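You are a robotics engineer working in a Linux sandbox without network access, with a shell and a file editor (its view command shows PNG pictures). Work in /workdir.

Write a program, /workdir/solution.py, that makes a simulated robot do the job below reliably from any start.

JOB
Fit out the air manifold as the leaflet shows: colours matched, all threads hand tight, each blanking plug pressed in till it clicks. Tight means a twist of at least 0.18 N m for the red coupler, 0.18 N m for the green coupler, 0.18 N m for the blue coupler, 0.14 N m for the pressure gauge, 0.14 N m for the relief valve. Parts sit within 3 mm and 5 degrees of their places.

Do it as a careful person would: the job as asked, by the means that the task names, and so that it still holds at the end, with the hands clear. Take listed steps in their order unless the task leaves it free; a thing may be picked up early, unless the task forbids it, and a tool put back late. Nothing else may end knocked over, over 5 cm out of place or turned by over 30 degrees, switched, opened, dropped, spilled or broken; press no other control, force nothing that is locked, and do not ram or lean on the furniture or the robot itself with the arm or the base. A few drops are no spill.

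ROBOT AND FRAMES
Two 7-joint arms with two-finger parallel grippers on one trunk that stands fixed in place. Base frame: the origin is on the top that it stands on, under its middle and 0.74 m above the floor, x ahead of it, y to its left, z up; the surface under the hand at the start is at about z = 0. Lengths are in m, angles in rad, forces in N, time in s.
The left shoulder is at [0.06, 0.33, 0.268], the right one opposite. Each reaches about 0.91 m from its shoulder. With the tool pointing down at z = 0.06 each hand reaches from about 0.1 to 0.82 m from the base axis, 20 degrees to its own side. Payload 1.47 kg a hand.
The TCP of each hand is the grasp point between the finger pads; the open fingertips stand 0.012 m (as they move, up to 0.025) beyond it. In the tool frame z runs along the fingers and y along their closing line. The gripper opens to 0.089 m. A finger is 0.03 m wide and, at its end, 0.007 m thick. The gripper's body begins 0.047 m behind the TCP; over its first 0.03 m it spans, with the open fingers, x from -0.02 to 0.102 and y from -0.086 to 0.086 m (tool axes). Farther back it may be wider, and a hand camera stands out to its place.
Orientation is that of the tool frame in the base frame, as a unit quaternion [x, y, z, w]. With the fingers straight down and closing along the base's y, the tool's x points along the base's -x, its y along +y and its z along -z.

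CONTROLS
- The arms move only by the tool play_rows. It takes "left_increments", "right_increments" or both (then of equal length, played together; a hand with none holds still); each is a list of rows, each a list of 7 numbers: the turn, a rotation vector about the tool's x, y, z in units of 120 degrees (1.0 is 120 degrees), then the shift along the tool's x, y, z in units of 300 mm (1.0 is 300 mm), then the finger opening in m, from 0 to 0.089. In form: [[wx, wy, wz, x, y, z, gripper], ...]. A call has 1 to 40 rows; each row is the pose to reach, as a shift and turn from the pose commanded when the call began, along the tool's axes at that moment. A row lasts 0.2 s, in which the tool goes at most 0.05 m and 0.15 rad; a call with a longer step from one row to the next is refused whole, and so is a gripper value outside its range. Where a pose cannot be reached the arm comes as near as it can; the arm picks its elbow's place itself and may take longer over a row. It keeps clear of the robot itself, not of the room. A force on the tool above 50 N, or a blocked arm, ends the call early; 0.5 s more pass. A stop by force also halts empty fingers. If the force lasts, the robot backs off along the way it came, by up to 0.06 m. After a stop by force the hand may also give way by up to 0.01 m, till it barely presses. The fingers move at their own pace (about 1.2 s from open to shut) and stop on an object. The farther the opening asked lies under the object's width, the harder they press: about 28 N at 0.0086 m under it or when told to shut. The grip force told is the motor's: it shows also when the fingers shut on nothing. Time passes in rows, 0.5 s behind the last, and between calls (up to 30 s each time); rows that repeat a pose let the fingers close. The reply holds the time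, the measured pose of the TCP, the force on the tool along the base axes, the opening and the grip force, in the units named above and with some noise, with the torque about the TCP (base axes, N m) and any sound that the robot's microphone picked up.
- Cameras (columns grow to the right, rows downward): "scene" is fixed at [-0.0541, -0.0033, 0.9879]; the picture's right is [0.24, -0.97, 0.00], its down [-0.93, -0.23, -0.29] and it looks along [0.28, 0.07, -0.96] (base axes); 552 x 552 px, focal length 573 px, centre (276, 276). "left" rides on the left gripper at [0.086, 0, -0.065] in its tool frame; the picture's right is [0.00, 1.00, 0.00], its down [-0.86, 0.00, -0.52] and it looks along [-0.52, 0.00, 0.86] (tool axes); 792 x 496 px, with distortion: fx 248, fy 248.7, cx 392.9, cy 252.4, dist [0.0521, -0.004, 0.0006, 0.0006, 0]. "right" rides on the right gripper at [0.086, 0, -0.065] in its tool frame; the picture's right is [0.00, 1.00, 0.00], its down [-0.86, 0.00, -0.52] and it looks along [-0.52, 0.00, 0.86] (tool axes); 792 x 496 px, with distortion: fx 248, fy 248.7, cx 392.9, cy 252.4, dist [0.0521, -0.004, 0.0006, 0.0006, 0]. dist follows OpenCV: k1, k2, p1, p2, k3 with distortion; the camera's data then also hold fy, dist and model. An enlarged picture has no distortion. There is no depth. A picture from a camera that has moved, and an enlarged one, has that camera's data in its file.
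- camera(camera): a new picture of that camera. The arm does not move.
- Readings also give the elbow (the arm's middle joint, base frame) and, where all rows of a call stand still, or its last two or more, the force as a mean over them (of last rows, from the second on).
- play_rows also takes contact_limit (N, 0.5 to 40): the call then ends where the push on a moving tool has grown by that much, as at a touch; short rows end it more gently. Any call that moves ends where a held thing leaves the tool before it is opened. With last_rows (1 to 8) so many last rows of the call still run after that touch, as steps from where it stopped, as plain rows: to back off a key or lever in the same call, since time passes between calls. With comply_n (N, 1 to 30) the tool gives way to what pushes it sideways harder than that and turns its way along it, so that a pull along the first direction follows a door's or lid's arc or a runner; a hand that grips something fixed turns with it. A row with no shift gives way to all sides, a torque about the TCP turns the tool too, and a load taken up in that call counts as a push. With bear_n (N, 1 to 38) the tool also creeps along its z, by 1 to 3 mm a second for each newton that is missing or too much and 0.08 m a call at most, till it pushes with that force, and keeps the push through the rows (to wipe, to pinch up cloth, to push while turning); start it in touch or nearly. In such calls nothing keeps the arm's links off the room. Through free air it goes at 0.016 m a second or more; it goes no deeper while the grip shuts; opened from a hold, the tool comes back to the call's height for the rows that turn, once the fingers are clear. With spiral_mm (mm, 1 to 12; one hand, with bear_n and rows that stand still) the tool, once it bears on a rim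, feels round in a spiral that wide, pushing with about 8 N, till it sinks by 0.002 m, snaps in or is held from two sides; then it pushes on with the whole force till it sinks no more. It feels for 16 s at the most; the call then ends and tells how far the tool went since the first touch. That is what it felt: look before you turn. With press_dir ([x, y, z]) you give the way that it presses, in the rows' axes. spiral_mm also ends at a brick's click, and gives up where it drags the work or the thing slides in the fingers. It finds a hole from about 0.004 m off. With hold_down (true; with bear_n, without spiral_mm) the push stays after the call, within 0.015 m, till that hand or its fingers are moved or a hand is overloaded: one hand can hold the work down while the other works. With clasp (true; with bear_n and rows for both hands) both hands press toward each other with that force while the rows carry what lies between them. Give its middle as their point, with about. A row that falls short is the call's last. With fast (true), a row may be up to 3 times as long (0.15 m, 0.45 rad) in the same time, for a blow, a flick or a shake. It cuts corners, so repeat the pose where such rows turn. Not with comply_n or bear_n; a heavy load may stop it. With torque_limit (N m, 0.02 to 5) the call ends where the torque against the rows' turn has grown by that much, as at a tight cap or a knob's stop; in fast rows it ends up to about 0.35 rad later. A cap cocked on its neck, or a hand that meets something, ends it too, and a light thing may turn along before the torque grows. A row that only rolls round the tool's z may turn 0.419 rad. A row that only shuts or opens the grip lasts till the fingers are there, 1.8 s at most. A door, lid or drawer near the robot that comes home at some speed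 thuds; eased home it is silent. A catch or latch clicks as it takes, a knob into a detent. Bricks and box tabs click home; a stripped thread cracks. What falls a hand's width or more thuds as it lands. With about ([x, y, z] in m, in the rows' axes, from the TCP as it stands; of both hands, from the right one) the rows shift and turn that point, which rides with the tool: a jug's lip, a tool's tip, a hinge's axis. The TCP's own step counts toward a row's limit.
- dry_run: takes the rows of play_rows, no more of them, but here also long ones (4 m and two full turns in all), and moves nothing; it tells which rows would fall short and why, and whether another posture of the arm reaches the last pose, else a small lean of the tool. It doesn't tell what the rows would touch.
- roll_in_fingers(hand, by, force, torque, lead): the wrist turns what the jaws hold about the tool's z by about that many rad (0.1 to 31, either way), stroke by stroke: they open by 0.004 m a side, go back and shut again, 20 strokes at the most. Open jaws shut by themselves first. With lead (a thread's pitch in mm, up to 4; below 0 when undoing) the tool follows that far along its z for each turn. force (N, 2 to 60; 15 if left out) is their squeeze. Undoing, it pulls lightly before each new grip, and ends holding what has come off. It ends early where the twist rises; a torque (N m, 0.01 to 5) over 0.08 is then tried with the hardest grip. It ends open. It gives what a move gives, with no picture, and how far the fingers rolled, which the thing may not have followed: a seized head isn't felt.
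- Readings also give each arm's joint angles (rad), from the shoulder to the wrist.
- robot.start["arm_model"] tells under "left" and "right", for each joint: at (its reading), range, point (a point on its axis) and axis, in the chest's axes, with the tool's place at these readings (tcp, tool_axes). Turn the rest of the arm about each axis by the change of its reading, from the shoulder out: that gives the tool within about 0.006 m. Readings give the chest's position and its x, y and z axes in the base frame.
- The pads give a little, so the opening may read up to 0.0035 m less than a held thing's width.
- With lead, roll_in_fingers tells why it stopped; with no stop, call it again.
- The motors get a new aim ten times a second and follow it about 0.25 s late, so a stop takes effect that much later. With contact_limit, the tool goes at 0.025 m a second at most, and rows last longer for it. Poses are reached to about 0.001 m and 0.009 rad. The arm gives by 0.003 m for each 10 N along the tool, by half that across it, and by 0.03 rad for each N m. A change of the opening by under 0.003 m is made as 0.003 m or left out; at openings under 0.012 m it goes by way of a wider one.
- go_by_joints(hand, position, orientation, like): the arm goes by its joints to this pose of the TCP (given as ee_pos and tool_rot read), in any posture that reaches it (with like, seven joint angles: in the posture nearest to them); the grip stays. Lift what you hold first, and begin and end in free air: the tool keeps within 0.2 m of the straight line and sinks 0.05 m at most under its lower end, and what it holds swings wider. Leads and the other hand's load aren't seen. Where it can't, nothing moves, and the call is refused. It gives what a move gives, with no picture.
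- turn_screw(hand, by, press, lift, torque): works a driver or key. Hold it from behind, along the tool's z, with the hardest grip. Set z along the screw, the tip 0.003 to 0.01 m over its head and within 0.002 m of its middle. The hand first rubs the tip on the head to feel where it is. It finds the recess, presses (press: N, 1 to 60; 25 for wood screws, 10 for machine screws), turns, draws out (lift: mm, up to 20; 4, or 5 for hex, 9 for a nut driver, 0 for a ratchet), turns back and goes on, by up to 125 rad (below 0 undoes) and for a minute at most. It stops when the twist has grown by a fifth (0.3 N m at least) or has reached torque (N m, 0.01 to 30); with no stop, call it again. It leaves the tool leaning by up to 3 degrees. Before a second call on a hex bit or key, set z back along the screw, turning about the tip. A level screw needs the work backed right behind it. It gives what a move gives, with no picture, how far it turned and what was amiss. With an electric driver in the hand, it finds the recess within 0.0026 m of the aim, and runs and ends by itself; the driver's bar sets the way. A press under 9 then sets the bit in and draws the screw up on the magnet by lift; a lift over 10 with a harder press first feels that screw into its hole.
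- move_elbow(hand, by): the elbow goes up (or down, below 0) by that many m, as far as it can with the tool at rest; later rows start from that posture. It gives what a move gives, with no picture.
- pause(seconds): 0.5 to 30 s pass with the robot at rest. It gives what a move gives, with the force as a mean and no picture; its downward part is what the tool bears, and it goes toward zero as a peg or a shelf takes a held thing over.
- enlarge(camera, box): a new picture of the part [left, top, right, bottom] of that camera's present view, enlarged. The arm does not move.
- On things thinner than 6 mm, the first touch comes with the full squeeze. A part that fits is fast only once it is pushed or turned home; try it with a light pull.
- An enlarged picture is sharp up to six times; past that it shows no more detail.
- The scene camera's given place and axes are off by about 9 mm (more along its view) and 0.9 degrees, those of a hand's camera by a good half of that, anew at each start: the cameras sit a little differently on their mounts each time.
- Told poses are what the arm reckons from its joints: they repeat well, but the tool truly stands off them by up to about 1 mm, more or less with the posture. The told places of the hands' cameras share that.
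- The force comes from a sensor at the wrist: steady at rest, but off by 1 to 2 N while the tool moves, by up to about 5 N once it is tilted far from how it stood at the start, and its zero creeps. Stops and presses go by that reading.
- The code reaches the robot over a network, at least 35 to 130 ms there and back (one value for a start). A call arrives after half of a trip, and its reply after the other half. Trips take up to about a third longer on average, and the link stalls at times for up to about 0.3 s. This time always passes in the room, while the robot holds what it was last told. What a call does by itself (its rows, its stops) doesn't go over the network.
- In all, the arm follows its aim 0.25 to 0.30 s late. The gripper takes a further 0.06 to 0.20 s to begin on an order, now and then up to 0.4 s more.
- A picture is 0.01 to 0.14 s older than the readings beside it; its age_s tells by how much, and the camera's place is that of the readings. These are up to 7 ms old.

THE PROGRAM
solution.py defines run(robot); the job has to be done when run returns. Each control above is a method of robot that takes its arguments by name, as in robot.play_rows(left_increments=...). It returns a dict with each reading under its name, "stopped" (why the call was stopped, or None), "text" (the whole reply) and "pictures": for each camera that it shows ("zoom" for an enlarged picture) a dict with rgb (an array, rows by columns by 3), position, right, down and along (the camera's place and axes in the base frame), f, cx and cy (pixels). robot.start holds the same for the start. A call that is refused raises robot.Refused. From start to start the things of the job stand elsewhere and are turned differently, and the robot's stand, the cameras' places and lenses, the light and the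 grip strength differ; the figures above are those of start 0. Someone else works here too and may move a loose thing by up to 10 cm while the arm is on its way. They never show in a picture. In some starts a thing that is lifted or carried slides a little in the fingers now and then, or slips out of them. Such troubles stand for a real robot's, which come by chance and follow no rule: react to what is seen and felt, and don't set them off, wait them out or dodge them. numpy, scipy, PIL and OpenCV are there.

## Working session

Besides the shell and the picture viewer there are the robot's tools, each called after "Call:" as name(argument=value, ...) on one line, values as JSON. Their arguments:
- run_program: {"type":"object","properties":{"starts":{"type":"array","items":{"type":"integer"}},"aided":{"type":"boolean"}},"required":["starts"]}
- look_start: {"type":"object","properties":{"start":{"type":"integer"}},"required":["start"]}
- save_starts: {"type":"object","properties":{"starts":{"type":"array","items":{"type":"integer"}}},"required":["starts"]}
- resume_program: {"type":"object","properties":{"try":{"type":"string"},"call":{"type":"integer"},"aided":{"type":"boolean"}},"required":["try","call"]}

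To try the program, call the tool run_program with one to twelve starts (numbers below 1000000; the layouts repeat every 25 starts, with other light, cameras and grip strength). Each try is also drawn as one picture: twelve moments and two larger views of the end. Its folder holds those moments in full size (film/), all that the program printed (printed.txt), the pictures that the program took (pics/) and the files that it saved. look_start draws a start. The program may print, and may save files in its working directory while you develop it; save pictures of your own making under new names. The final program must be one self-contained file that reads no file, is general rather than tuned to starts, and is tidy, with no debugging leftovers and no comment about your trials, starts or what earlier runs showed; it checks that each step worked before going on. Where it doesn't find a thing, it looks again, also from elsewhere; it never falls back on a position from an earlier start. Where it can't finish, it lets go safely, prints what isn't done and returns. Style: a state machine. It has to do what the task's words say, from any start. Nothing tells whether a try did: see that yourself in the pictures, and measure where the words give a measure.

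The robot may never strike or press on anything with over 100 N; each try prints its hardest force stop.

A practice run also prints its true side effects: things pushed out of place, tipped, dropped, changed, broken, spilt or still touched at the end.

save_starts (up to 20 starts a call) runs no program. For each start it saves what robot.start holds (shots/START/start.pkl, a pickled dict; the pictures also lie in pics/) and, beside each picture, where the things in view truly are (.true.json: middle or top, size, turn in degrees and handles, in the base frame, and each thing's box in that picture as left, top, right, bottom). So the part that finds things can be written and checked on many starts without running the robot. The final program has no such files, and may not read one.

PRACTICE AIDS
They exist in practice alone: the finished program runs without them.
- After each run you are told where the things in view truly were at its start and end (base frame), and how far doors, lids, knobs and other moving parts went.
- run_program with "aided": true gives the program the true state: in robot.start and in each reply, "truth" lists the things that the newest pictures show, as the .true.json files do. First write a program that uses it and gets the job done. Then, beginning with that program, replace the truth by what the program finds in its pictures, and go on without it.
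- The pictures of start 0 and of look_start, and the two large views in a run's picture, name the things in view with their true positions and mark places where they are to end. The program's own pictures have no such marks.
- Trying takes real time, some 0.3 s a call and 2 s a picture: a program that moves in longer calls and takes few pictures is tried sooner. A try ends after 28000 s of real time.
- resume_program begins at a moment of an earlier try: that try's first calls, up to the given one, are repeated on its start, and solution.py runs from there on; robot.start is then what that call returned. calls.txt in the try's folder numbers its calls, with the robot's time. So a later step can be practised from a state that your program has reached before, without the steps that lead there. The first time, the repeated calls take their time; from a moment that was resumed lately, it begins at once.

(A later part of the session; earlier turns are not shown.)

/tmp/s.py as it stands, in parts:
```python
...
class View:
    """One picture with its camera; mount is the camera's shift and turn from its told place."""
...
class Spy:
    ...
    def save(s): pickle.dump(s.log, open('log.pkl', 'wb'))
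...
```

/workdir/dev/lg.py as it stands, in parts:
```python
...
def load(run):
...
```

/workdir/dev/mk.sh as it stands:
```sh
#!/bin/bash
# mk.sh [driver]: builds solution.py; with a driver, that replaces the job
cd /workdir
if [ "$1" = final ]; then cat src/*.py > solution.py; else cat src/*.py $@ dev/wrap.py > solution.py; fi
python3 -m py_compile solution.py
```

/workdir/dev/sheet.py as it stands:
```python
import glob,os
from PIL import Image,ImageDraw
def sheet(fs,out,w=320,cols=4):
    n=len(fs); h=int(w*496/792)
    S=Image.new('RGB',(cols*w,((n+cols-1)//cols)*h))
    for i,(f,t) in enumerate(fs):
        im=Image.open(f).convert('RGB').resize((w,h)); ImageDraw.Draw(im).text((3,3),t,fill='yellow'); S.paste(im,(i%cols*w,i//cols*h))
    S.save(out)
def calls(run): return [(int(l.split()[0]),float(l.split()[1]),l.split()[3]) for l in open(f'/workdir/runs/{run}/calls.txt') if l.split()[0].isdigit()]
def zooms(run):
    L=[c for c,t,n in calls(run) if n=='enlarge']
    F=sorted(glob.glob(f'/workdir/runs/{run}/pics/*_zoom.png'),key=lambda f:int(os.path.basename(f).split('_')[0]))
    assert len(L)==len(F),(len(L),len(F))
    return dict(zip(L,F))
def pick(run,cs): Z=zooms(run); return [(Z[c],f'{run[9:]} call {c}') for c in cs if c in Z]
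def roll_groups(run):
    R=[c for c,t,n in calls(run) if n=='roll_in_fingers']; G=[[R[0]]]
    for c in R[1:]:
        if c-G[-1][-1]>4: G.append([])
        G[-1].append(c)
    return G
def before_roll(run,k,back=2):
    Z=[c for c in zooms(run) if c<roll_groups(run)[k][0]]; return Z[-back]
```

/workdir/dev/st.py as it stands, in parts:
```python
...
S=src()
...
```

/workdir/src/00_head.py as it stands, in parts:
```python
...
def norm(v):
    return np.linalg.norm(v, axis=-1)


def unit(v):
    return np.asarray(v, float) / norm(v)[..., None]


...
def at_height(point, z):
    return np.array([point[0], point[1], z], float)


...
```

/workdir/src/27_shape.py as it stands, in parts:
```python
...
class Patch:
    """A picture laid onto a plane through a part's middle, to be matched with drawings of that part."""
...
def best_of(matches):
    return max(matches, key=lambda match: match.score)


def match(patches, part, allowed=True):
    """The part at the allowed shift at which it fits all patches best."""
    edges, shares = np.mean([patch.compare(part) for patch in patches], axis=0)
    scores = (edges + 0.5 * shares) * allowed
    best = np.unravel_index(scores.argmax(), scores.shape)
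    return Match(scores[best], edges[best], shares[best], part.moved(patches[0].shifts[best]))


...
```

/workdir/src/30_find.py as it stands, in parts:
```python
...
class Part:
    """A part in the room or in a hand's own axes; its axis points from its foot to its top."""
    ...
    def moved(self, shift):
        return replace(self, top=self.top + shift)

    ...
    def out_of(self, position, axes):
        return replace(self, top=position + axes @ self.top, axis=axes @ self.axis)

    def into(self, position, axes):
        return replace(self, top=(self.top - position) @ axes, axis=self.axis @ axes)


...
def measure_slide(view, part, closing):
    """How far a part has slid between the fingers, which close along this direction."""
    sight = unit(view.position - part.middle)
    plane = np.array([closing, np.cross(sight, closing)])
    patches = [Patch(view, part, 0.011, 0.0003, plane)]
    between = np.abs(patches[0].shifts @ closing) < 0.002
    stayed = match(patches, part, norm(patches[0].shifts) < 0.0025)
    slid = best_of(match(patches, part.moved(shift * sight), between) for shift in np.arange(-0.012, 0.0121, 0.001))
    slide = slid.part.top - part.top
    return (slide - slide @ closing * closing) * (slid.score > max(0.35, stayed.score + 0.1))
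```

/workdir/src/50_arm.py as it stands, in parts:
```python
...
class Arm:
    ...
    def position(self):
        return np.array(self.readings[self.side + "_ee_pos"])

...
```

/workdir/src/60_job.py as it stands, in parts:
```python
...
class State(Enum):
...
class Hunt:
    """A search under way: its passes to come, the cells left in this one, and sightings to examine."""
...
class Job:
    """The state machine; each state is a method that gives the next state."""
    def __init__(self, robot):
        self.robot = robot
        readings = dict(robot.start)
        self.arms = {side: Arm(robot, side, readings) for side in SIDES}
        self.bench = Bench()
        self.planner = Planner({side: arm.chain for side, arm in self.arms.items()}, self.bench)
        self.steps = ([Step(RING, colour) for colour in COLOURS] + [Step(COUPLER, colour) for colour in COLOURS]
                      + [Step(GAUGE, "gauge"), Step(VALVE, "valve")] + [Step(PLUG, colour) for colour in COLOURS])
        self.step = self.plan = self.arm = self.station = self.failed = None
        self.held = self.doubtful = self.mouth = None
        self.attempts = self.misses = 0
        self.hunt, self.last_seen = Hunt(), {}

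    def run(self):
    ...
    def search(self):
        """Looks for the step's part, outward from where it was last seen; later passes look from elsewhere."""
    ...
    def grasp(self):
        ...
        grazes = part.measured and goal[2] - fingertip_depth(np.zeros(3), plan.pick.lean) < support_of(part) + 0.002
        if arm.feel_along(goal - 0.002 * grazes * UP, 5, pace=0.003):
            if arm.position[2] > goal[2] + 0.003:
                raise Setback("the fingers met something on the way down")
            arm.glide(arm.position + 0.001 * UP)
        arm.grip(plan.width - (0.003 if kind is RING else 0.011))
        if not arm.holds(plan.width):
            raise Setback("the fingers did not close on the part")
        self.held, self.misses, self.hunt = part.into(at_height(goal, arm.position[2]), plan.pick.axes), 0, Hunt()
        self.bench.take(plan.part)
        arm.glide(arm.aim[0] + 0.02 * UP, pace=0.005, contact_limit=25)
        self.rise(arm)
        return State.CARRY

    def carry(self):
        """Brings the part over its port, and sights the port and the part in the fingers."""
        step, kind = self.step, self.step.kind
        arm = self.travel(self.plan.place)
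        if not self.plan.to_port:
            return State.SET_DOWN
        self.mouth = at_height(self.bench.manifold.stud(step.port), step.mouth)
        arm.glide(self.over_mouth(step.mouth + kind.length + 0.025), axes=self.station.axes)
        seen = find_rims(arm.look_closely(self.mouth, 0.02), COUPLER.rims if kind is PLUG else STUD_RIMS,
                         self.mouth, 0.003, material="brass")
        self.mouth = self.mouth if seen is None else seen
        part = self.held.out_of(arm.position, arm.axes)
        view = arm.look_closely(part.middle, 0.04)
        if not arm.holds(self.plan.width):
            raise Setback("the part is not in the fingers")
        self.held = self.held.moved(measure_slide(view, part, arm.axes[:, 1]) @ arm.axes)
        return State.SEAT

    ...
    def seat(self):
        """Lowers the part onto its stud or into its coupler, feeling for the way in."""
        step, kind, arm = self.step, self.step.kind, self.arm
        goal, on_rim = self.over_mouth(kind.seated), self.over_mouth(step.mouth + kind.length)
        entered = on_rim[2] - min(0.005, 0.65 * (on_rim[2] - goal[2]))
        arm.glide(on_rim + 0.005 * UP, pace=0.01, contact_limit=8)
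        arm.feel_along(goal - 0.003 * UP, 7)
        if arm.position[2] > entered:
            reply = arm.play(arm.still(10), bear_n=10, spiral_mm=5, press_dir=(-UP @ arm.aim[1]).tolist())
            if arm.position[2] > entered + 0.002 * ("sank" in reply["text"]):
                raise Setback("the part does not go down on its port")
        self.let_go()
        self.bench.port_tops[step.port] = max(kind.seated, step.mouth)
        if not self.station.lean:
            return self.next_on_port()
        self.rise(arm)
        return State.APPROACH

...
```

View /workdir/v/a121.png

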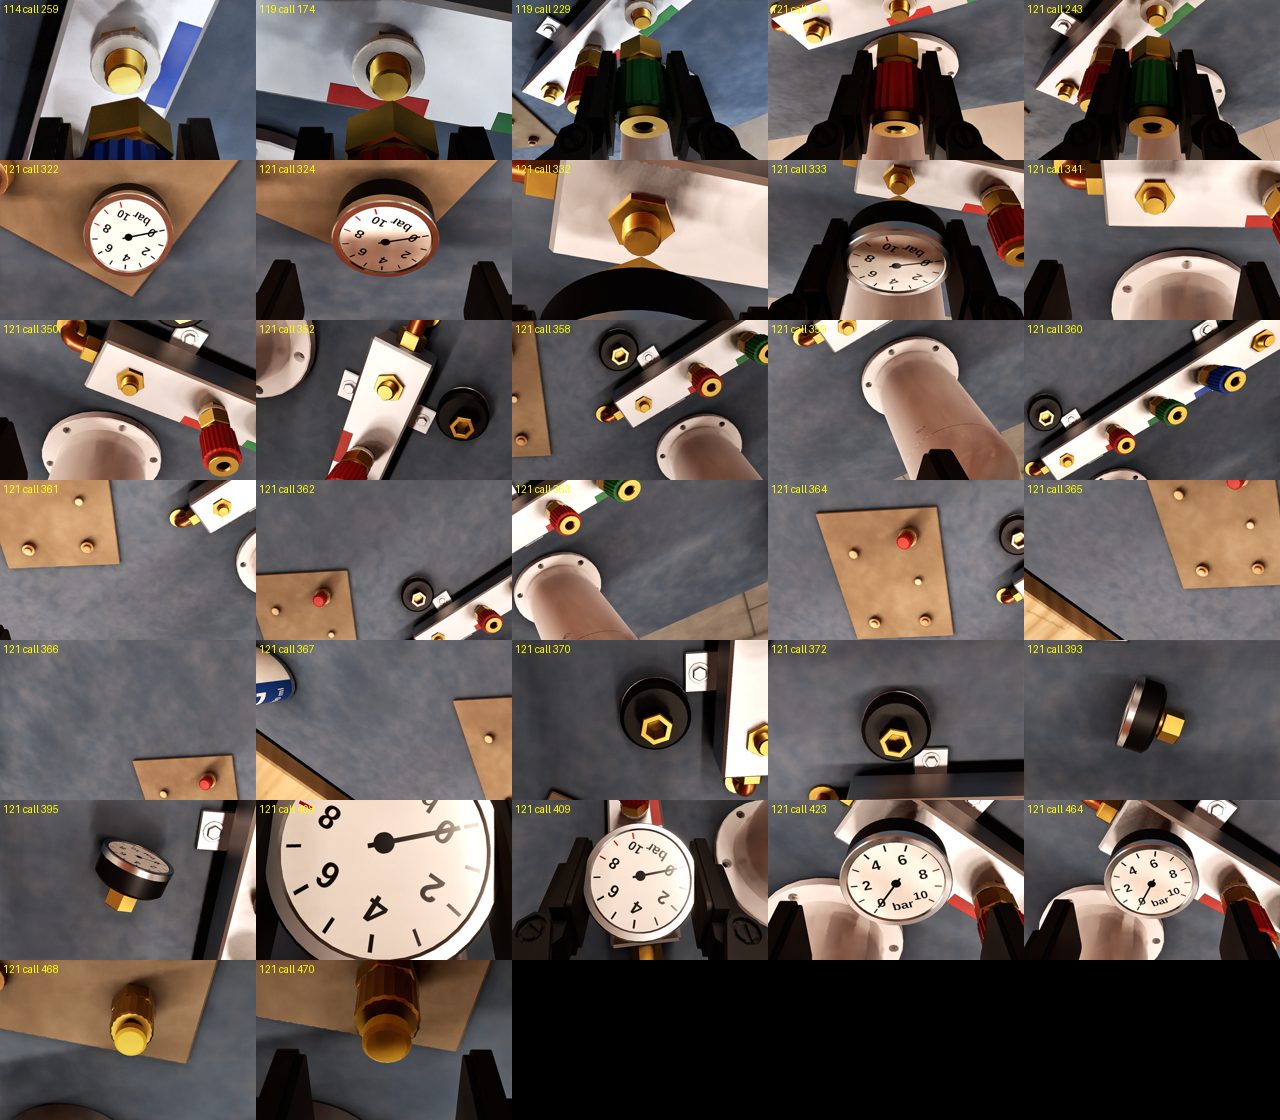

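```bash
cd /workdir && cp solution.py dev/final_035.py && cat > solution.py <<'E'
import numpy as np
from PIL import Image
def run(robot):
    print(robot.start['text'][:900])
    for side in ('left', 'right'):
        print(side, robot.start[side + '_ee_pos'], robot.start[side + '_tool_rot'], robot.start[side + '_force'], robot.start[side + '_grip_width'])
    side = min(('left', 'right'), key=lambda s: robot.start[s + '_ee_pos'][2])
    r = robot.camera(camera=side)
    Image.fromarray(np.asarray(r['pictures'][side]['rgb'])).save('probe.png')
    for t in r['truth']:
        if 'gauge' in t['name'] or 'ring' in t['name']: print(t['name'], t['centre'], t.get('tilt'))
E
sed -n '325,340p' runs/036_start121/calls.txt | tr '\n' ';'
```

```text
325 761.5 s play_rows;326 765.4 s play_rows;327 766.8 s play_rows;328 768.9 s play_rows;329 771.4 s play_rows;330 775.0 s go_by_joints;331 776.6 s play_rows;332 776.8 s enlarge;333 776.9 s enlarge;334 779.3 s play_rows;335 781.5 s play_rows;336 782.7 s play_rows;337 785.0 s play_rows;338 786.2 s play_rows;339 787.2 s go_by_joints;340 788.9 s play_rows;
```

Call:
resume_program(try="036_start121", call=335, aided=true)

```text
start 121: the program ran to its end; ended at 782 s after 1 calls; force stops 0; side effects: air gauge is still touched; picture: runs/037_start121/film.png
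truly, at the start (base frame, m): sealing ring middle [0.278, 0.602, 0.015], turned -123.0 degrees; sealing ring middle [0.235, 0.535, 0.015], turned -123.0 degrees; sealing ring middle [0.144, -0.003, 0.015], turned -115.0 degrees; red coupler middle [0.29, 0.499, 0.028], turned -123.0 degrees; red blanking plug middle [0.346, 0.463, 0.027], turned -123.0 degrees; green coupler middle [0.205, -0.03, 0.028], turned -115.0 degrees; green blanking plug middle [0.265, -0.058, 0.027], turned -115.0 degrees; blue coupler middle [0.171, -0.103, 0.028], turned -115.0 degrees; blue blanking plug middle [0.231, -0.131, 0.027], turned -115.0 degrees; pressure gauge middle [0.372, 0.544, 0.024], turned -123.0 degrees; relief valve middle [0.111, -0.076, 0.029], turned -115.0 degrees; leaflet middle [0.564, 0.107, 0.133], turned -96.0 degrees; parts board middle [0.312, 0.533, 0.011], turned -123.0 degrees; parts board middle [0.188, -0.067, 0.011], turned -115.0 degrees
truly, at the end (base frame, m): sealing ring middle [0.195, 0.282, 0.048], turned 153.0 degrees; sealing ring middle [0.195, 0.22, 0.048], turned 142.0 degrees; sealing ring middle [0.195, 0.158, 0.048], turned -175.0 degrees; red coupler middle [0.195, 0.282, 0.073], turned 158.0 degrees; green coupler middle [0.195, 0.22, 0.073], turned -80.0 degrees; green blanking plug middle [0.265, -0.058, 0.027], turned -115.0 degrees; blue coupler middle [0.195, 0.158, 0.073], turned -97.0 degrees; blue blanking plug middle [0.231, -0.13, 0.027], turned -115.0 degrees; pressure gauge middle [0.198, 0.356, 0.074], turned 68.0 degrees; relief valve middle [0.111, -0.076, 0.029], turned -115.0 degrees; parts board middle [0.312, 0.533, 0.011], turned -123.0 degrees; parts board middle [0.188, -0.067, 0.011], turned -115.0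 degrees; leaflet middle [0.564, 0.107, 0.133], turned -96.0 degrees
clock: 781.5
left_ee_pos: [0.1994, 0.3558, 0.0999]
left_tool_rot: [0.993, 0.103, -0.064, 0.006]
left_force: [-0.2, 0.1, 0.7]
left_ft_torque: [0.02, 0.06, 0.02]
left_grip_width: 0.0491
left_grip_force: 24.7
left_joint angles: [0.935, -0.436, -0.888, 2.768, 2.737, -0.831, -2.519]
left_elbow: [0.037, 0.4301, 0.5481]
right_ee_pos: [0.2293, -0.0818, 0.32]
right_tool_rot: [0.989, 0.15, 0.0, 0.002]
right_force: [-1.3, -0.5, 0.4]
right_ft_torque: [0.06, -0.2, 0.02]
right_grip_width: 0.0403
right_grip_force: 0.0
right_joint angles: [0.93, -0.611, 0.031, 2.321, 0.016, 1.433, 0.654]
right_elbow: [-0.016, -0.4289, 0.538]
left joints allow a turn about the tool's z of: [1.571, -2.618]
chest position: [-0.0, 0.0, 0.2683]
chest axes: [[1.0, 0.0, 0.0], [0.0, 1.0, 0.0], [0.0, 0.0, 1.0]]
stopped in row 8 (left hand): the force on the tool changed by as much as was asked; the commanded pose now lies on the
left [0.1994, 0.3558, 0.0999] [0.993, 0.103, -0.064, 0.006] [-0.2, 0.1, 0.7] 0.0491
right [0.2293, -0.0818, 0.32] [0.989, 0.15, 0.0, 0.002] [-1.3, -0.5, 0.4] 0.0403
sealing ring [0.195, 0.282, 0.048] 0
sealing ring [0.195, 0.22, 0.048] 0
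sealing ring [0.195, 0.158, 0.048] 0
pressure gauge [0.198, 0.356, 0.074] 2
```

```bash
cd /workdir && cat dev/trace.py | cut -c1-220 | head -40; cat > dev/slide.py <<'E'

# ---- practice only: compares the measured slide with the truth
_carry = Job.carry
def carry(self):
    before = self.held
    state = _carry(self)
    if state is State.SEAT:
        arm = self.arm
        part = before.out_of(arm.position, arm.axes)
        ts = [t for t in self.robot.camera(camera=arm.side)['truth'] if self.step.kind.name in t['name']]
        t = min(ts, key=lambda t: norm(np.array(t['centre']) - part.middle), default=None)
        est = (self.held.top - before.top) * 1000
        true = (np.array(t['centre']) - part.middle) @ arm.axes * 1000 if t else np.full(3, np.nan)
        if norm(est) > 0 or norm(true) > 2.2:
            print(f'[{SPY.n}] SLIDE {self.step} lean {self.station.lean} est', est.round(1), 'true', true.round(1), t and t['tilt'])
    return state
Job.carry = carry
E
dev/mk.sh dev/trace.py dev/slide.py
```

```text
# ---- development tracing
QUIET = {'orient', 'calibrate', 'survey', 'choose', 'grasp', 'carry', 'seat', 'approach', 'tighten', 'press', 'check', 'finish'}
def _traced(name):
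    f = getattr(Job, name)
    def g(self, *a, **k):
        SPY.tag = f"{name} {self.step.port + ' ' + self.step.kind.name if self.step else ''}"; n = SPY.n; held = self.held
        r = f(self, *a, **k)
        if name == 'examine': print(f'[{n}] ex>{r.name[:4]}', *[f'{(p.middle * 1e3).round().astype(int)} {np.degrees(p.tilt):.0f}' for p in self.bench.parts_for(self.step) if p.measured])
        elif name == 'search' and r is not State.SEARCH: print(f'[{n}] se>{r.name[:4]}')
        elif name not in QUIET and name not in ('search', 'recover'): print(f'[{n}] {name}>{r.name[:4]}')
        if name == 'choose' and r is State.GRASP and (self.plan.part.measured or not self.plan.to_port): p = self.plan; print(f'[{n}] {self.step.kind.name[:5]} {p.pick.side[0]} {p.pick.lean:.2f}>{p.place.lean:.2f} {"port
        if name == 'carry' and norm(self.held.top - held.top) > 0: print(f'[{n}] {self.step} slid', ((self.held.top - held.top) * 1e3).round(1))
        if name == 'survey':
            pickle.dump(dict(M=(self.bench.manifold.middle, self.bench.manifold.along), **{s: a.mount for s, a in self.arms.items()}), open('state.pkl', 'wb'))
            if len(self.bench.loose) != 11: print('found', len(self.bench.loose))
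        if name == 'finish': print('calls', SPY.n, 'clock', SPY.clock)
        return r
    setattr(Job, name, g)
for _s in State:
    if hasattr(Job, _s.name.lower()): _traced(_s.name.lower())
```

Call:
run_program(starts=[121,118,103], aided=true)

```text
start 121: the program ran to its end; ended at 1375 s after 527 calls; force stops 0; side effects: none; picture: runs/038_start121/film.png
truly, at the start (base frame, m): sealing ring middle [0.278, 0.602, 0.015], turned -123.0 degrees; sealing ring middle [0.235, 0.535, 0.015], turned -123.0 degrees; sealing ring middle [0.144, -0.003, 0.015], turned -115.0 degrees; red coupler middle [0.29, 0.499, 0.028], turned -123.0 degrees; red blanking plug middle [0.346, 0.463, 0.027], turned -123.0 degrees; green coupler middle [0.205, -0.03, 0.028], turned -115.0 degrees; green blanking plug middle [0.265, -0.058, 0.027], turned -115.0 degrees; blue coupler middle [0.171, -0.103, 0.028], turned -115.0 degrees; blue blanking plug middle [0.231, -0.131, 0.027], turned -115.0 degrees; pressure gauge middle [0.372, 0.544, 0.024], turned -123.0 degrees; relief valve middle [0.111, -0.076, 0.029], turned -115.0 degrees; leaflet middle [0.564, 0.107, 0.133], turned -96.0 degrees; parts board middle [0.312, 0.533, 0.011], turned -123.0 degrees; parts board middle [0.188, -0.067, 0.011], turned -115.0 degrees
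truly, at the end (base frame, m): sealing ring middle [0.195, 0.282, 0.048], turned 153.0 degrees; sealing ring middle [0.195, 0.22, 0.048], turned 141.0 degrees; sealing ring middle [0.195, 0.158, 0.048], turned -164.0 degrees; red coupler middle [0.195, 0.282, 0.073], turned 156.0 degrees; red blanking plug middle [0.195, 0.282, 0.101], turned -15.0 degrees; green coupler middle [0.195, 0.22, 0.073], turned -90.0 degrees; green blanking plug middle [0.195, 0.22, 0.101], turned -115.0 degrees; blue coupler middle [0.195, 0.158, 0.073], turned -100.0 degrees; blue blanking plug middle [0.195, 0.158, 0.101], turned -102.0 degrees; pressure gauge middle [0.195, 0.355, 0.065], turned 71.0 degrees; relief valve middle [0.195, 0.095, 0.07], turned -52.0 degrees; parts board middle [0.188, -0.067, 0.011], turned -115.0 degrees; bottle of descaler middle [0.585, -0.55, 0.1], turned -90.0 degrees; leaflet middle [0.564, 0.107, 0.133], turned -96.0 degrees
[160] ex>CHOO
calls 527 clock 1374.8

start 118: the program ran to its end; ended at 1207 s after 472 calls; force stops 0; side effects: none; picture: runs/038_start118/film.png
truly, at the start (base frame, m): sealing ring middle [0.303, 0.383, 0.015], turned -127.0 degrees; sealing ring middle [0.255, 0.319, 0.015], turned -127.0 degrees; sealing ring middle [0.243, -0.205, 0.015], turned -102.0 degrees; red coupler middle [0.308, 0.279, 0.028], turned -127.0 degrees; red blanking plug middle [0.361, 0.24, 0.027], turned -127.0 degrees; green coupler middle [0.307, -0.219, 0.028], turned -102.0 degrees; green blanking plug middle [0.372, -0.232, 0.027], turned -102.0 degrees; blue coupler middle [0.291, -0.297, 0.028], turned -102.0 degrees; blue blanking plug middle [0.356, -0.311, 0.027], turned -102.0 degrees; pressure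 gauge middle [0.393, 0.318, 0.024], turned -127.0 degrees; relief valve middle [0.227, -0.284, 0.029], turned -102.0 degrees; leaflet middle [0.583, 0.012, 0.133], turned -91.0 degrees; parts board middle [0.299, -0.258, 0.011], turned -102.0 degrees; parts board middle [0.332, 0.311, 0.011], turned -127.0 degrees
truly, at the end (base frame, m): sealing ring middle [0.195, 0.082, 0.048], turned 150.0 degrees; sealing ring middle [0.195, 0.019, 0.048], turned 151.0 degrees; sealing ring middle [0.195, -0.043, 0.048], turned -125.0 degrees; red coupler middle [0.195, 0.082, 0.073], turned 166.0 degrees; red blanking plug middle [0.195, 0.082, 0.101], turned -175.0 degrees; green coupler middle [0.195, 0.02, 0.073], turned -98.0 degrees; green blanking plug middle [0.195, 0.02, 0.101], turned -77.0 degrees; blue coupler middle [0.195, -0.042, 0.073], turned -70.0 degrees; blue blanking plug middle [0.195, -0.042, 0.101], turned -55.0 degrees; pressure gauge middle [0.195, 0.155, 0.065], turned 178.0 degrees; relief valve middle [0.195, -0.105, 0.07], turned -64.0 degrees; parts board middle [0.332, 0.311, 0.011], turned -127.0 degrees; parts board middle [0.299, -0.258, 0.011], turned -102.0 degrees; leaflet middle [0.583, 0.012, 0.133], turned -91.0 degrees; can of leak finder middle [0.605, 0.52, 0.103], turned -90.0 degrees
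pressure gauge on the gauge port: the left hand was stopped: stopped in row 7 (left hand): the held thing left the tool; the commanded pose is now the measured one
[276] ex>CHOO [394 318  27] 0
[283] press l 0.00>0.00 port c3 w0.05
[295] SLIDE pressure gauge on the gauge port lean 0.0 est [0. 0. 0.] true [-0.5  0.4  3. ] 0
pressure gauge on the gauge port: the part does not go down on its port
[307] SLIDE pressure gauge on the gauge port lean 0.0 est [0. 0. 0.] true [-0.4  0.3  2.2] 1
calls 472 clock 1206.9

start 103: the program ran to its end; ended at 1114 s after 456 calls; force stops 0; side effects: none; picture: runs/038_start103/film.png
truly, at the start (base frame, m): sealing ring middle [0.26, 0.322, 0.015], turned -60.0 degrees; sealing ring middle [0.3, 0.253, 0.015], turned -60.0 degrees; sealing ring middle [0.179, -0.162, 0.015], turned -83.0 degrees; red coupler middle [0.357, 0.286, 0.028], turned -60.0 degrees; red blanking plug middle [0.414, 0.319, 0.027], turned -60.0 degrees; green coupler middle [0.245, -0.154, 0.028], turned -83.0 degrees; green blanking plug middle [0.31, -0.146, 0.026], turned -83.0 degrees; blue coupler middle [0.254, -0.233, 0.028], turned -83.0 degrees; blue blanking plug middle [0.319, -0.226, 0.026], turned -83.0 degrees; pressure gauge middle [0.355, 0.379, 0.024], turned -60.0 degrees; relief valve middle [0.188, -0.241, 0.029], turned -83.0 degrees; leaflet middle [0.585, 0.041, 0.133], turned -91.0 degrees; parts board middle [0.249, -0.194, 0.011], turned -83.0 degrees; parts board middle [0.337, 0.321, 0.011], turned -60.0 degrees
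truly, at the end (base frame, m): sealing ring middle [0.195, 0.082, 0.048], turned -110.0 degrees; sealing ring middle [0.195, 0.02, 0.048], turned -60.0 degrees; sealing ring middle [0.194, -0.042, 0.048], turned -59.0 degrees; red coupler middle [0.195, 0.082, 0.073], turned -75.0 degrees; red blanking plug middle [0.195, 0.082, 0.101], turned -107.0 degrees; green coupler middle [0.195, 0.02, 0.073], turned -67.0 degrees; green blanking plug middle [0.195, 0.02, 0.101], turned -46.0 degrees; blue coupler middle [0.195, -0.042, 0.073], turned -114.0 degrees; blue blanking plug middle [0.195, -0.042, 0.101], turned -60.0 degrees; pressure gauge middle [0.195, 0.155, 0.065], turned -127.0 degrees; relief valve middle [0.195, -0.105, 0.07], turned -57.0 degrees; parts board middle [0.337, 0.32, 0.011], turned -60.0 degrees; parts board middle [0.249, -0.194, 0.011], turned -83.0 degrees; leaflet middle [0.585, 0.041, 0.133], turned -91.0 degrees; can of leak finder middle [0.605, 0.52, 0.103], turned -90.0 degrees
calls 456 clock 1113.5
```

```bash
cd /workdir/dev && sed -n 1,25p st.py | cut -c1-200; cat > sl1.py <<'E'
from st import *
from sheet import zooms
import json,pickle
from PIL import Image
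from scipy.spatial.transform import Rotation as R
run='036_start121'; Z=zooms(run)
mount=pickle.load(open('/workdir/runs/038_start121/state.pkl','rb'))['left']
def view(f,m):
    d=json.load(open(f[:-4]+'.json')); d['rgb']=np.array(Image.open(f).convert('RGB')); return S.View(d,m)
v0=view(f'/workdir/runs/{run}/pics/000_left.png',np.zeros(6))
v=view(Z[333],mount)
# tool pose from the told camera
cam_axes=np.column_stack([[0,1,0],[-.86,0,-.52],[-.52,0,.86]])
axes=R.from_quat([0.993, 0.103, -0.064, 0.006]).as_matrix()
pos=v.told[0]-axes@np.array([.086,0,-.065])
print(pos, (axes.T@v.told[1]).round(3))
top=pos+axes@np.array([0,0,.010])+.009*S.UP
part=S.Part(S.GAUGE,None,top,S.UP)
print('est',S.measure_slide(v,part,axes[:,1])*1e3, 'truth rel', (np.array([.198,.356,.093])-(np.array([0.1994, 0.3558, 0.0999])+top-pos))*1e3)
sight=S.unit(v.position-part.middle); closing=axes[:,1]
P=[S.Patch(v,part,.011,.0003,np.array([closing,np.cross(sight,closing)]))]
bt=np.abs(P[0].shifts@closing)<.002
for s in np.arange(-.012,.0121,.002):
    m=S.match(P,part.moved(s*sight),bt); print(f'{s*1e3:.0f} {m.score:.2f}',((m.part.top-part.top)*1e3).round(1))
E
OMP_NUM_THREADS=1 python3 sl1.py; grep -h -E 'slid \[' ../runs/*/printed.txt | cut -c1-110 | tail -30
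```

```text
from lg import *
S=src()
np.set_printoptions(precision=3,suppress=True,linewidth=200)
def state(run,n=None):
    log=load(run); k=int(run.split('start')[1])%25
    start=pickle.load(open(f'/workdir/shots/{k}/start.pkl','rb'))
    rd=dict(start)
    for e in log:
        if n is not None and e['n']>n: break
        rd.update({k:v for k,v in e.get('reply',{}).items() if k.startswith(('left','right','truth'))})
    return start,rd,log
def layout(k):
    """manifold and parts of a layout, from dev/lay.pkl"""
    return pickle.load(open('/workdir/dev/lay.pkl','rb'))[k]
[0.199 0.357 0.119] [[ 0.007 -0.856 -0.517]
 [ 1.     0.005  0.004]
 [-0.    -0.517  0.856]]
est [-0. -0. -0.] truth rel [-0.142  0.451 -5.983]
-12 0.81 [ -6.1  -1.8 -11.4]
-10 0.82 [ -4.6  -1.5 -10.2]
-8 0.83 [-3.2 -1.2 -8.7]
-6 0.83 [-1.8 -1.2 -7.2]
-4 0.83 [-0.2 -0.9 -6. ]
-2 0.83 [ 1.2 -0.7 -4.5]
0 0.83 [ 2.5 -0.4 -3.1]
2 0.80 [ 4.1 -0.1 -1.9]
4 0.75 [ 5.7 -0.4 -0.6]
6 0.70 [7.  2.3 0.4]
8 0.66 [8.6 3.3 1.4]
10 0.62 [10.3  3.9  2.3]
12 0.55 [11.8  4.2  3.6]
[221] coupler on the blue port slid [-2.3  0.   0.4]
[300] blanking plug on the red port slid [-2.6  0.   0.9]
[143] sealing ring on the blue port slid [ 2.4  0.  -2.1]
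[95] sealing ring on the red port slid [-2.1  0.   0.8]
[204] coupler on the green port slid [-2.3  0.  -0.1]
[257] coupler on the blue port slid [-2.9  0.   0.9]
[338] relief valve on the valve port slid [-2.8  0.   2.8]
[255] coupler on the blue port slid [-3.   0.   0.3]
[136] sealing ring on the blue port slid [ 2.6  0.  -2. ]
[162] sealing ring on the blue port slid [0.1 0.  3.5]
[95] sealing ring on the red port slid [-5.1  0.   4.6]
[263] sealing ring on the red port slid [-19.3   0.    4.1]
[434] coupler on the blue port slid [-3.  0.  1.]
[362] pressure gauge on the gauge port slid [-6.1  0.   1. ]
```

```bash
cd /workdir/dev && cat > sp.py <<'E'
from lg import *
import glob,re
for d in sorted(glob.glob('/workdir/runs/0[23]*/log.pkl')):
    run=d.split('/')[-2]
    try: log=load(run)
    except Exception as e: continue
    for i,e in enumerate(log):
        if 'spiral_mm' in str(e.get('args',e.get('kw',''))) :
            t=e['reply'].get('text',''); line=[l for l in t.splitlines() if re.search('spiral|sank|felt|sides|stopped',l)]
            nxt=log[i+1].get('tag','')
            print(run,e['n'],e.get('tag','')[5:22],'|',' '.join(line)[:150],'|',nxt[:5])
E
python3 -c "
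from lg import *
print(load('038_start118')[5].keys())"; OMP_NUM_THREADS=1 python3 sp.py | tail -32
```

```text
dict_keys(['n', 'name', 'kw', 'reply', 'tag'])
021_start0 128 green sealing rin | stopped in row 10 (right hand): it sank and bears again, or is held from two sides; the commanded pose is now the measured one | seat 
021_start0 223 blue coupler | stopped in row 10 (right hand): it sank and bears again, or is held from two sides; the commanded pose is now the measured one | seat 
021_start0 300 red blanking plug | stopped in row 10 (left hand): it sank and bears again, or is held from two sides; the commanded pose is now the measured one | seat 
021_start3 166 red coupler | stopped in row 10 (left hand): it sank and bears again, or is held from two sides; the commanded pose is now the measured one | seat 
021_start3 243 gauge pressure ga | stopped in row 10 (left hand): it sank and bears again, or is held from two sides; the commanded pose is now the measured one | seat 
021_start3 321 green blanking pl | stopped in row 10 (right hand): it sank and bears again, or is held from two sides; the commanded pose is now the measured one | seat 
022_start0 171 red coupler | stopped in row 10 (left hand): it sank and bears again, or is held from two sides; the commanded pose is now the measured one | seat 
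022_start0 221 blue coupler | stopped in row 10 (right hand): it sank and bears again, or is held from two sides; the commanded pose is now the measured one | seat 
022_start0 297 red blanking plug | stopped in row 10 (left hand): it sank and bears again, or is held from two sides; the commanded pose is now the measured one | seat 
022_start0 326 green blanking pl | stopped in row 10 (right hand): it sank and bears again, or is held from two sides; the commanded pose is now the measured one | seat 
022_start0 355 blue blanking plu | stopped in row 10 (right hand): it sank and bears again, or is held from two sides; the commanded pose is now the measured one | seat 
022_start10 146 blue sealing ring | stopped in row 10 (right hand): it sank and bears again, or is held from two sides; the commanded pose is now the measured one | seat 
022_start10 169 red coupler |  | seat Traceback (most recent call last):
  File "/workdir/dev/sp.py", line 10, in <module>
    nxt=log[i+1].get('tag','')
        ~~~^^^^^
IndexError: list index out of range
```

```bash
cd /workdir/dev && cat > sp.py <<'E'
from lg import *
import glob,re,sys
for d in sorted(glob.glob('/workdir/runs/'+sys.argv[1]+'*/log.pkl')):
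    run=d.split('/')[-2]; log=load(run)
    for i,e in enumerate(log[:-1]):
        if 'spiral_mm' in e['kw'] and e['reply']:
            r=e['reply']; side='left' if 'left_increments' in e['kw'] else 'right'
            went=(np.array(r[side+'_ee_pos'])-log[i-1]['reply'][side+'_ee_pos'])*1e3
            print(run,e['n'],e['tag'][5:22],'|',str(r['stopped'])[-62-46:-46][-40:],went.round(1),log[i+1]['tag'][:5],[l for l in r['text'].splitlines() if 'touch' in l])
E
OMP_NUM_THREADS=1 python3 sp.py 0[23] | awk '$1>"026"' | cut -c1-170 | tail -30
```

```text
032_start37 585 blue blanking plu | and bears again, or is held from two sid [ -1.5   0.5 -12.1] seat  ['the left tool went since the first touch: [-0.0014, 0.0005, -0.01
033_start10 295 blue coupler | and bears again, or is held from two sid [-0.9 -0.6 -3.6] seat  ['the right tool went since the first touch: [-0.0004, -0.0001, -0.0004]']
033_start10 450 red blanking plug | and bears again, or is held from two sid [ -1.8   0.2 -12.8] seat  ['the left tool went since the first touch: [-0.0015, 0.0004, -0.01
033_start10 486 green blanking pl | and bears again, or is held from two sid [ -0.8  -0.5 -11.7] seat  ['the right tool went since the first touch: [-0.0008, -0.0009, -0.
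033_start10 552 blue blanking plu | and bears again, or is held from two sid [  0.4  -0.3 -10.3] seat  ['the right tool went since the first touch: [0.0007, -0.0002, -0.0
033_start21 196 blue sealing ring | and bears again, or is held from two sid [ -1.   -1.6 -13.6] seat  ['the right tool went since the first touch: [-0.0007, -0.0018, -0.
033_start21 353 blue coupler | and bears again, or is held from two sid [ 0.3 -1.  -4.5] seat  ['the right tool went since the first touch: [0.0004, -0.0011, -0.0043]']
033_start21 519 red blanking plug | and bears again, or is held from two sid [  0.    0.3 -11.5] seat  ['the left tool went since the first touch: [-0.0001, -0.0002, -0.0
033_start21 551 green blanking pl | and bears again, or is held from two sid [ -0.5   0.  -11.3] seat  ['the left tool went since the first touch: [-0.0006, 0.0003, -0.01
033_start21 612 blue blanking plu | and bears again, or is held from two sid [ -0.1   0.9 -11.2] seat  ['the left tool went since the first touch: [-0.0003, 0.0007, -0.01
033_start23 336 blue coupler | and bears again, or is held from two sid [ 0.8 -2.4 -5.6] seat  ['the right tool went since the first touch: [0.0008, -0.0024, -0.0057]']
033_start23 526 green blanking pl | and bears again, or is held from two sid [ -0.1  -1.3 -12. ] seat  ['the right tool went since the first touch: [-0.0001, -0.0016, -0.
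033_start23 579 blue blanking plu | and bears again, or is held from two sid [ -0.5  -1.  -11.8] seat  ['the right tool went since the first touch: [-0.0007, -0.0011, -0.
034_start7 406 green coupler | and bears again, or is held from two sid [ 2.9 -0.9 -5.6] seat  ['the left tool went since the first touch: [0.0029, -0.0008, -0.0058]']
034_start7 462 blue coupler | and bears again, or is held from two sid [ 0.7 -1.5 -3.1] seat  ['the right tool went since the first touch: [0.0007, -0.0016, 0.0]']
034_start7 684 green blanking pl | and bears again, or is held from two sid [  0.8  -1.  -11.2] seat  ['the right tool went since the first touch: [0.0003, -0.001, 0.0001
034_start7 711 blue blanking plu | and bears again, or is held from two sid [ -0.3  -0.3 -11.8] seat  ['the right tool went since the first touch: [-0.0006, -0.0009, -0.0
038_start103 98 red sealing ring | and bears again, or is held from two sid [  0.    0.8 -10.7] seat  ['the left tool went since the first touch: [-0.0001, 0.0012, -0.010
038_start103 172 red coupler |  [-0.7  0.5 -3.8] seat  ['the left tool went since the first touch: [-0.0002, 0.0, -0.0003]']
038_start103 414 green blanking pl | and bears again, or is held from two sid [  1.4  -0.4 -12.2] seat  ['the right tool went since the first touch: [0.0012, -0.0004, -0.
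038_start103 444 blue blanking plu | and bears again, or is held from two sid [  0.   -1.5 -12.4] seat  ['the right tool went since the first touch: [0.0, -0.0017, -0.012
038_start118 242 blue coupler | and bears again, or is held from two sid [ 0.9 -0.3 -3.5] seat  ['the right tool went since the first touch: [0.0008, -0.0008, -0.0001]']
038_start118 298 gauge pressure ga |  [-0.2  0.5 -0.3] recov ['the left tool went since the first touch: [-0.0002, 0.0006, -0.0003]']
038_start118 310 gauge pressure ga |  [-0.1 -0.2 -2.3] seat  ['the left tool went since the first touch: [0.0, 0.0, -0.0022]']
038_start118 399 red blanking plug | and bears again, or is held from two sid [ -0.9   0.  -11.6] seat  ['the left tool went since the first touch: [-0.001, 0.0003, -0.01
038_start118 429 green blanking pl | and bears again, or is held from two sid [ -0.1  -1.3 -12.1] seat  ['the right tool went since the first touch: [-0.0002, -0.0014, -0
038_start118 461 blue blanking plu | and bears again, or is held from two sid [  0.1  -1.4 -12.3] seat  ['the right tool went since the first touch: [0.0, -0.0015, -0.012
038_start121 251 green coupler | and bears again, or is held from two sid [-1.5  0.6 -4.2] seat  ['the left tool went since the first touch: [-0.0015, 0.0006, -0.0042]']
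038_start121 483 green blanking pl | and bears again, or is held from two sid [ -0.7  -0.2 -11.3] seat  ['the left tool went since the first touch: [-0.0008, -0.0001, -0.
038_start121 514 blue blanking plu | and bears again, or is held from two sid [ -1.2   0.1 -11.7] seat  ['the left tool went since the first touch: [-0.001, 0.0001, -0.01
```

```bash
cd /workdir/dev && cat > sl2.py <<'E'
from st import *
from sheet import zooms
import json,pickle,sys
from PIL import Image
from scipy.spatial.transform import Rotation as R
KIND={'sealing':S.RING,'coupler':S.COUPLER,'pressure':S.GAUGE,'relief':S.VALVE,'blanking':S.PLUG}
def view(f,m):
    d=json.load(open(f[:-4]+'.json')); d['rgb']=np.array(Image.open(f).convert('RGB')); return S.View(d,m)
out=[]; rng=np.random.default_rng(0)
for run in sys.argv[2:]:
    log=load(run); mounts=pickle.load(open(f'/workdir/runs/{run}/state.pkl','rb')); Z=list(zooms(run).values())
    E=[e for e in log if e['name']=='enlarge']; assert len(E)==len(Z); rd={}; k=-1
    for i,e in enumerate(log):
        rd.update(e['reply'] or {})
        if e['name']!='enlarge': continue
        k+=1
        if not e['tag'].startswith('carry') or log[i-1]['name']!='enlarge': continue
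        _,port,name=e['tag'].split()[:3]; kind=KIND[name]; side=e['kw']['camera']
        pos=np.array(rd[side+'_ee_pos']); axes=R.from_quat(rd[side+'_tool_rot']).as_matrix()
        ts=[t for t in e['reply']['truth'] if kind.name in t['name'] and np.linalg.norm(t['centre']-pos)<.05]
        if not ts or ts[0]['tilt']>6: continue
        true=S.Part(kind,port if kind in(S.COUPLER,S.PLUG) else None,np.array(ts[0]['centre'])+kind.length/2*S.UP,S.UP)
        v=view(Z[k],mounts[side]); closing=axes[:,1]
        for s in (0,.003,.005,.008):
            part=true.moved(s*S.UP); sight=S.unit(v.position-part.middle)
            P=[S.Patch(v,part,.011,.0003,np.array([closing,np.cross(sight,closing)]))]
            bt=np.abs(P[0].shifts@closing)<.002
            stayed=S.match(P,part,S.norm(P[0].shifts)<.0025).score
            ms=[S.match(P,part.moved(d*sight),bt) for d in np.arange(-.012,.0121,.001)]
            sl=np.array([m.part.top-part.top for m in ms]); sl-=np.outer(sl@closing,closing)
            out.append((name,s,stayed,np.array([m.score for m in ms]),sl))
pickle.dump(out,open(sys.argv[1],'wb'))
E
export OMP_NUM_THREADS=1; (python3 sl2.py /tmp/sa.pkl 038_start121 038_start118 038_start103 032_start0 032_start19 033_start10 & python3 sl2.py /tmp/sb.pkl 032_start20 032_start22 032_start24 032_start37 033_start21 033_start23; wait)
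cat > sl3.py <<'E'
import pickle,numpy as np
D=pickle.load(open('/tmp/sa.pkl','rb'))+pickle.load(open('/tmp/sb.pkl','rb'))
print(len(D))
for pen,margin in ((0,.1),(10,.1),(20,.1),(10,.05),(20,.05),(20,.02),(30,.02)):
    row=[]
    for s in (0,.003,.005,.008):
        E=[]
        for name,ss,stayed,sc,sl in D:
            if ss!=s: continue
            c=sc-pen*np.linalg.norm(sl[:,:2],axis=1); k=c.argmax()
            est=sl[k]*(sc[k]>.35 and c[k]>stayed+margin)
            E.append([est.any(),np.linalg.norm(est[:2]),-est[2]-s])
        E=np.array(E)
        row.append(f'det {E[:,0].mean():.2f} xy>2:{(E[:,1]>.002).sum():2d} over:{(E[:,2]>.0018).sum():2d} under:{(E[:,2]<-.0031).sum():2d}')
    print(pen,margin,' | '.join(row))
E
python3 sl3.py
```

```text
528
0 0.1 det 0.00 xy>2: 0 over: 0 under: 0 | det 0.07 xy>2: 1 over: 2 under: 1 | det 0.86 xy>2:52 over:25 under:24 | det 0.99 xy>2:83 over:47 under:14
10 0.1 det 0.00 xy>2: 0 over: 0 under: 0 | det 0.05 xy>2: 0 over: 1 under: 0 | det 0.82 xy>2: 9 over: 3 under:27 | det 0.98 xy>2:21 over: 8 under: 7
20 0.1 det 0.00 xy>2: 0 over: 0 under: 0 | det 0.05 xy>2: 0 over: 1 under: 0 | det 0.81 xy>2: 3 over: 1 under:27 | det 0.96 xy>2: 3 over: 2 under: 7
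10 0.05 det 0.00 xy>2: 0 over: 0 under: 0 | det 0.26 xy>2: 3 over: 2 under: 0 | det 0.95 xy>2:10 over: 3 under:10 | det 1.00 xy>2:21 over: 8 under: 4
20 0.05 det 0.00 xy>2: 0 over: 0 under: 0 | det 0.20 xy>2: 0 over: 2 under: 0 | det 0.95 xy>2: 3 over: 1 under: 9 | det 0.99 xy>2: 5 over: 2 under: 5
20 0.02 det 0.00 xy>2: 0 over: 0 under: 0 | det 0.56 xy>2: 0 over: 2 under: 0 | det 0.98 xy>2: 3 over: 1 under: 5 | det 1.00 xy>2: 5 over: 2 under: 4
30 0.02 det 0.00 xy>2: 0 over: 0 under: 0 | det 0.49 xy>2: 0 over: 1 under: 0 | det 0.98 xy>2: 2 over: 1 under: 5 | det 0.99 xy>2: 1 over: 2 under: 4
```

```bash
cd /workdir && python3 - <<'E'
def sub(f,a,b):
    s=open(f).read(); assert s.count(a)==1,(a,s.count(a)); open(f,'w').write(s.replace(a,b))
sub('src/30_find.py','''    """How far a part has slid between the fingers, which close along this direction."""
''','''    """How far a part has slid between the fingers, which close along this direction.

    One picture tells little of depth, so of fits that are alike the one nearest to a slide straight down is taken.
    """
''')
sub('src/30_find.py','''    slid = best_of(match(patches, part.moved(shift * sight), between) for shift in np.arange(-0.012, 0.0121, 0.001))
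    slide = slid.part.top - part.top
    return (slide - slide @ closing * closing) * (slid.score > max(0.35, stayed.score + 0.1))
''','''    fits = [match(patches, part.moved(shift * sight), between) for shift in np.arange(-0.012, 0.0121, 0.001)]
    slides = np.array([fit.part.top - part.top for fit in fits])
    slides -= np.outer(slides @ closing, closing)
    scores = np.array([fit.score for fit in fits]) - 20 * norm(slides[:, :2])
    return slides[scores.argmax()] * (scores.max() > max(0.3, stayed.score + 0.05))
''')
sub('src/60_job.py','''        self.attempts = self.misses = 0
''','''        self.attempts = self.misses = 0
        self.slid = False
''')
sub('src/60_job.py','''        self.held, self.misses, self.hunt = part.into(at_height(goal, arm.position[2]), plan.pick.axes), 0, Hunt()
''','''        self.held = part.into(at_height(goal, arm.position[2]), plan.pick.axes)
        self.misses, self.slid, self.hunt = 0, False, Hunt()
''')
sub('src/60_job.py','''        self.held = self.held.moved(measure_slide(view, part, arm.axes[:, 1]) @ arm.axes)
''','''        slide = measure_slide(view, part, arm.axes[:, 1])
        self.held, self.slid = self.held.moved(slide @ arm.axes), self.slid or slide.any()
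''')
sub('src/60_job.py','''feeling for the way in."""''','''feeling for the way in if it sticks or has slid."""''')
sub('src/60_job.py','''        if arm.position[2] > entered:
            reply''','''        if self.slid or arm.position[2] > entered:
            reply''')
E
cat > solution.py <<'E'
import numpy as np
from PIL import Image
def run(robot):
    side = min(('left', 'right'), key=lambda s: robot.start[s + '_ee_pos'][2])
    print(side, *[robot.start[side + k] for k in ('_ee_pos', '_tool_rot', '_force', '_grip_width', '_grip_force')], robot.start['stopped'])
    r = robot.camera(camera=side)
    Image.fromarray(np.asarray(r['pictures'][side]['rgb'])).save('probe.png')
E
```

```text
(no output)
```

Call:
resume_program(try="035_start103", call=132)

```text
start 103: the program ran to its end; ended at 152 s after 1 calls; force stops 0; side effects: air seal is still touched; air block is still touched; picture: runs/039_start103/film.png
truly, at the start (base frame, m): sealing ring middle [0.26, 0.322, 0.015], turned -60.0 degrees; sealing ring middle [0.3, 0.253, 0.015], turned -60.0 degrees; sealing ring middle [0.179, -0.162, 0.015], turned -83.0 degrees; red coupler middle [0.357, 0.286, 0.028], turned -60.0 degrees; red blanking plug middle [0.414, 0.319, 0.027], turned -60.0 degrees; green coupler middle [0.245, -0.154, 0.028], turned -83.0 degrees; green blanking plug middle [0.31, -0.146, 0.026], turned -83.0 degrees; blue coupler middle [0.254, -0.233, 0.028], turned -83.0 degrees; blue blanking plug middle [0.319, -0.226, 0.026], turned -83.0 degrees; pressure gauge middle [0.355, 0.379, 0.024], turned -60.0 degrees; relief valve middle [0.188, -0.241, 0.029], turned -83.0 degrees; leaflet middle [0.585, 0.041, 0.133], turned -91.0 degrees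; parts board middle [0.249, -0.194, 0.011], turned -83.0 degrees; parts board middle [0.337, 0.321, 0.011], turned -60.0 degrees
truly, at the end (base frame, m): sealing ring middle [0.195, 0.082, 0.048], turned -107.0 degrees; sealing ring middle [0.195, 0.02, 0.048], turned -130.0 degrees; red coupler middle [0.357, 0.286, 0.028], turned -60.0 degrees; red blanking plug middle [0.414, 0.319, 0.027], turned -60.0 degrees; green coupler middle [0.244, -0.154, 0.028], turned -84.0 degrees; green blanking plug middle [0.31, -0.146, 0.026], turned -84.0 degrees; blue coupler middle [0.253, -0.233, 0.028], turned -84.0 degrees; blue blanking plug middle [0.319, -0.226, 0.026], turned -84.0 degrees; pressure gauge middle [0.355, 0.379, 0.024], turned -60.0 degrees; relief valve middle [0.188, -0.241, 0.029], turned -84.0 degrees; parts board middle [0.249, -0.194, 0.011], turned -84.0 degrees; parts board middle [0.337, 0.321, 0.011], turned -60.0 degrees; leaflet middle [0.585, 0.041, 0.133], turned -91.0 degrees; can of leak finder middle [0.605, 0.52, 0.103], turned -90.0 degrees
right [0.1762, -0.1555, 0.0361] [0.859, 0.508, -0.052, 0.038] [-19.1, 11.0, 2.6] 0.0289 18.9 None
```

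```bash
cd /workdir && ls runs/039_start103 && python3 -c "
from PIL import Image
a=Image.open('runs/039_start103/probe.png').crop((246,100,546,400)).resize((600,600),Image.LANCZOS); a.save('v/p103.png')"; sed -n '126,134p' runs/035_start103/calls.txt | tr '\n' ';'
cd dev; OMP_NUM_THREADS=1 python3 - <<'E'
from lg import *
log=load('038_start103')
for e in log:
    if e['tag'].startswith('grasp blue sealing') and e['name']=='play_rows': r=e['reply']; print(e['n'],r['right_ee_pos'],r['right_tool_rot'],r['right_force'],r['right_grip_width'],(r['stopped'] or '')[:30])
E
```

```text
calls.txt
film
film.png
pics
printed.txt
probe.png
solution.py
126 140.6 s go_by_joints;127 140.7 s enlarge;128 142.7 s play_rows;129 142.8 s enlarge;130 144.0 s play_rows;131 146.6 s play_rows;132 152.2 s play_rows;133 153.8 s play_rows;134 156.5 s play_rows;129 [0.3235, -0.1293, 0.3401] [0.67, 0.743, 0.0, 0.001] [0.0, 0.1, 0.0] 0.0426 
132 [0.1794, -0.1583, 0.0607] [0.864, 0.5, -0.055, 0.033] [0.0, 0.0, 0.1] 0.0426 
134 [0.1799, -0.1582, 0.0571] [0.864, 0.5, -0.055, 0.033] [0.0, 0.1, 0.1] 0.0426 
135 [0.1794, -0.1585, 0.0358] [0.864, 0.5, -0.055, 0.033] [0.2, 0.2, 0.1] 0.0426 
136 [0.1794, -0.1584, 0.0358] [0.864, 0.5, -0.055, 0.033] [0.0, -0.1, 0.5] 0.0236 
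137 [0.1798, -0.1583, 0.0558] [0.864, 0.5, -0.055, 0.033] [0.0, -0.1, 0.0] 0.0236 
138 [0.1798, -0.1581, 0.1957] [0.864, 0.5, -0.055, 0.033] [0.0, 0.1, 0.0] 0.0236 
```

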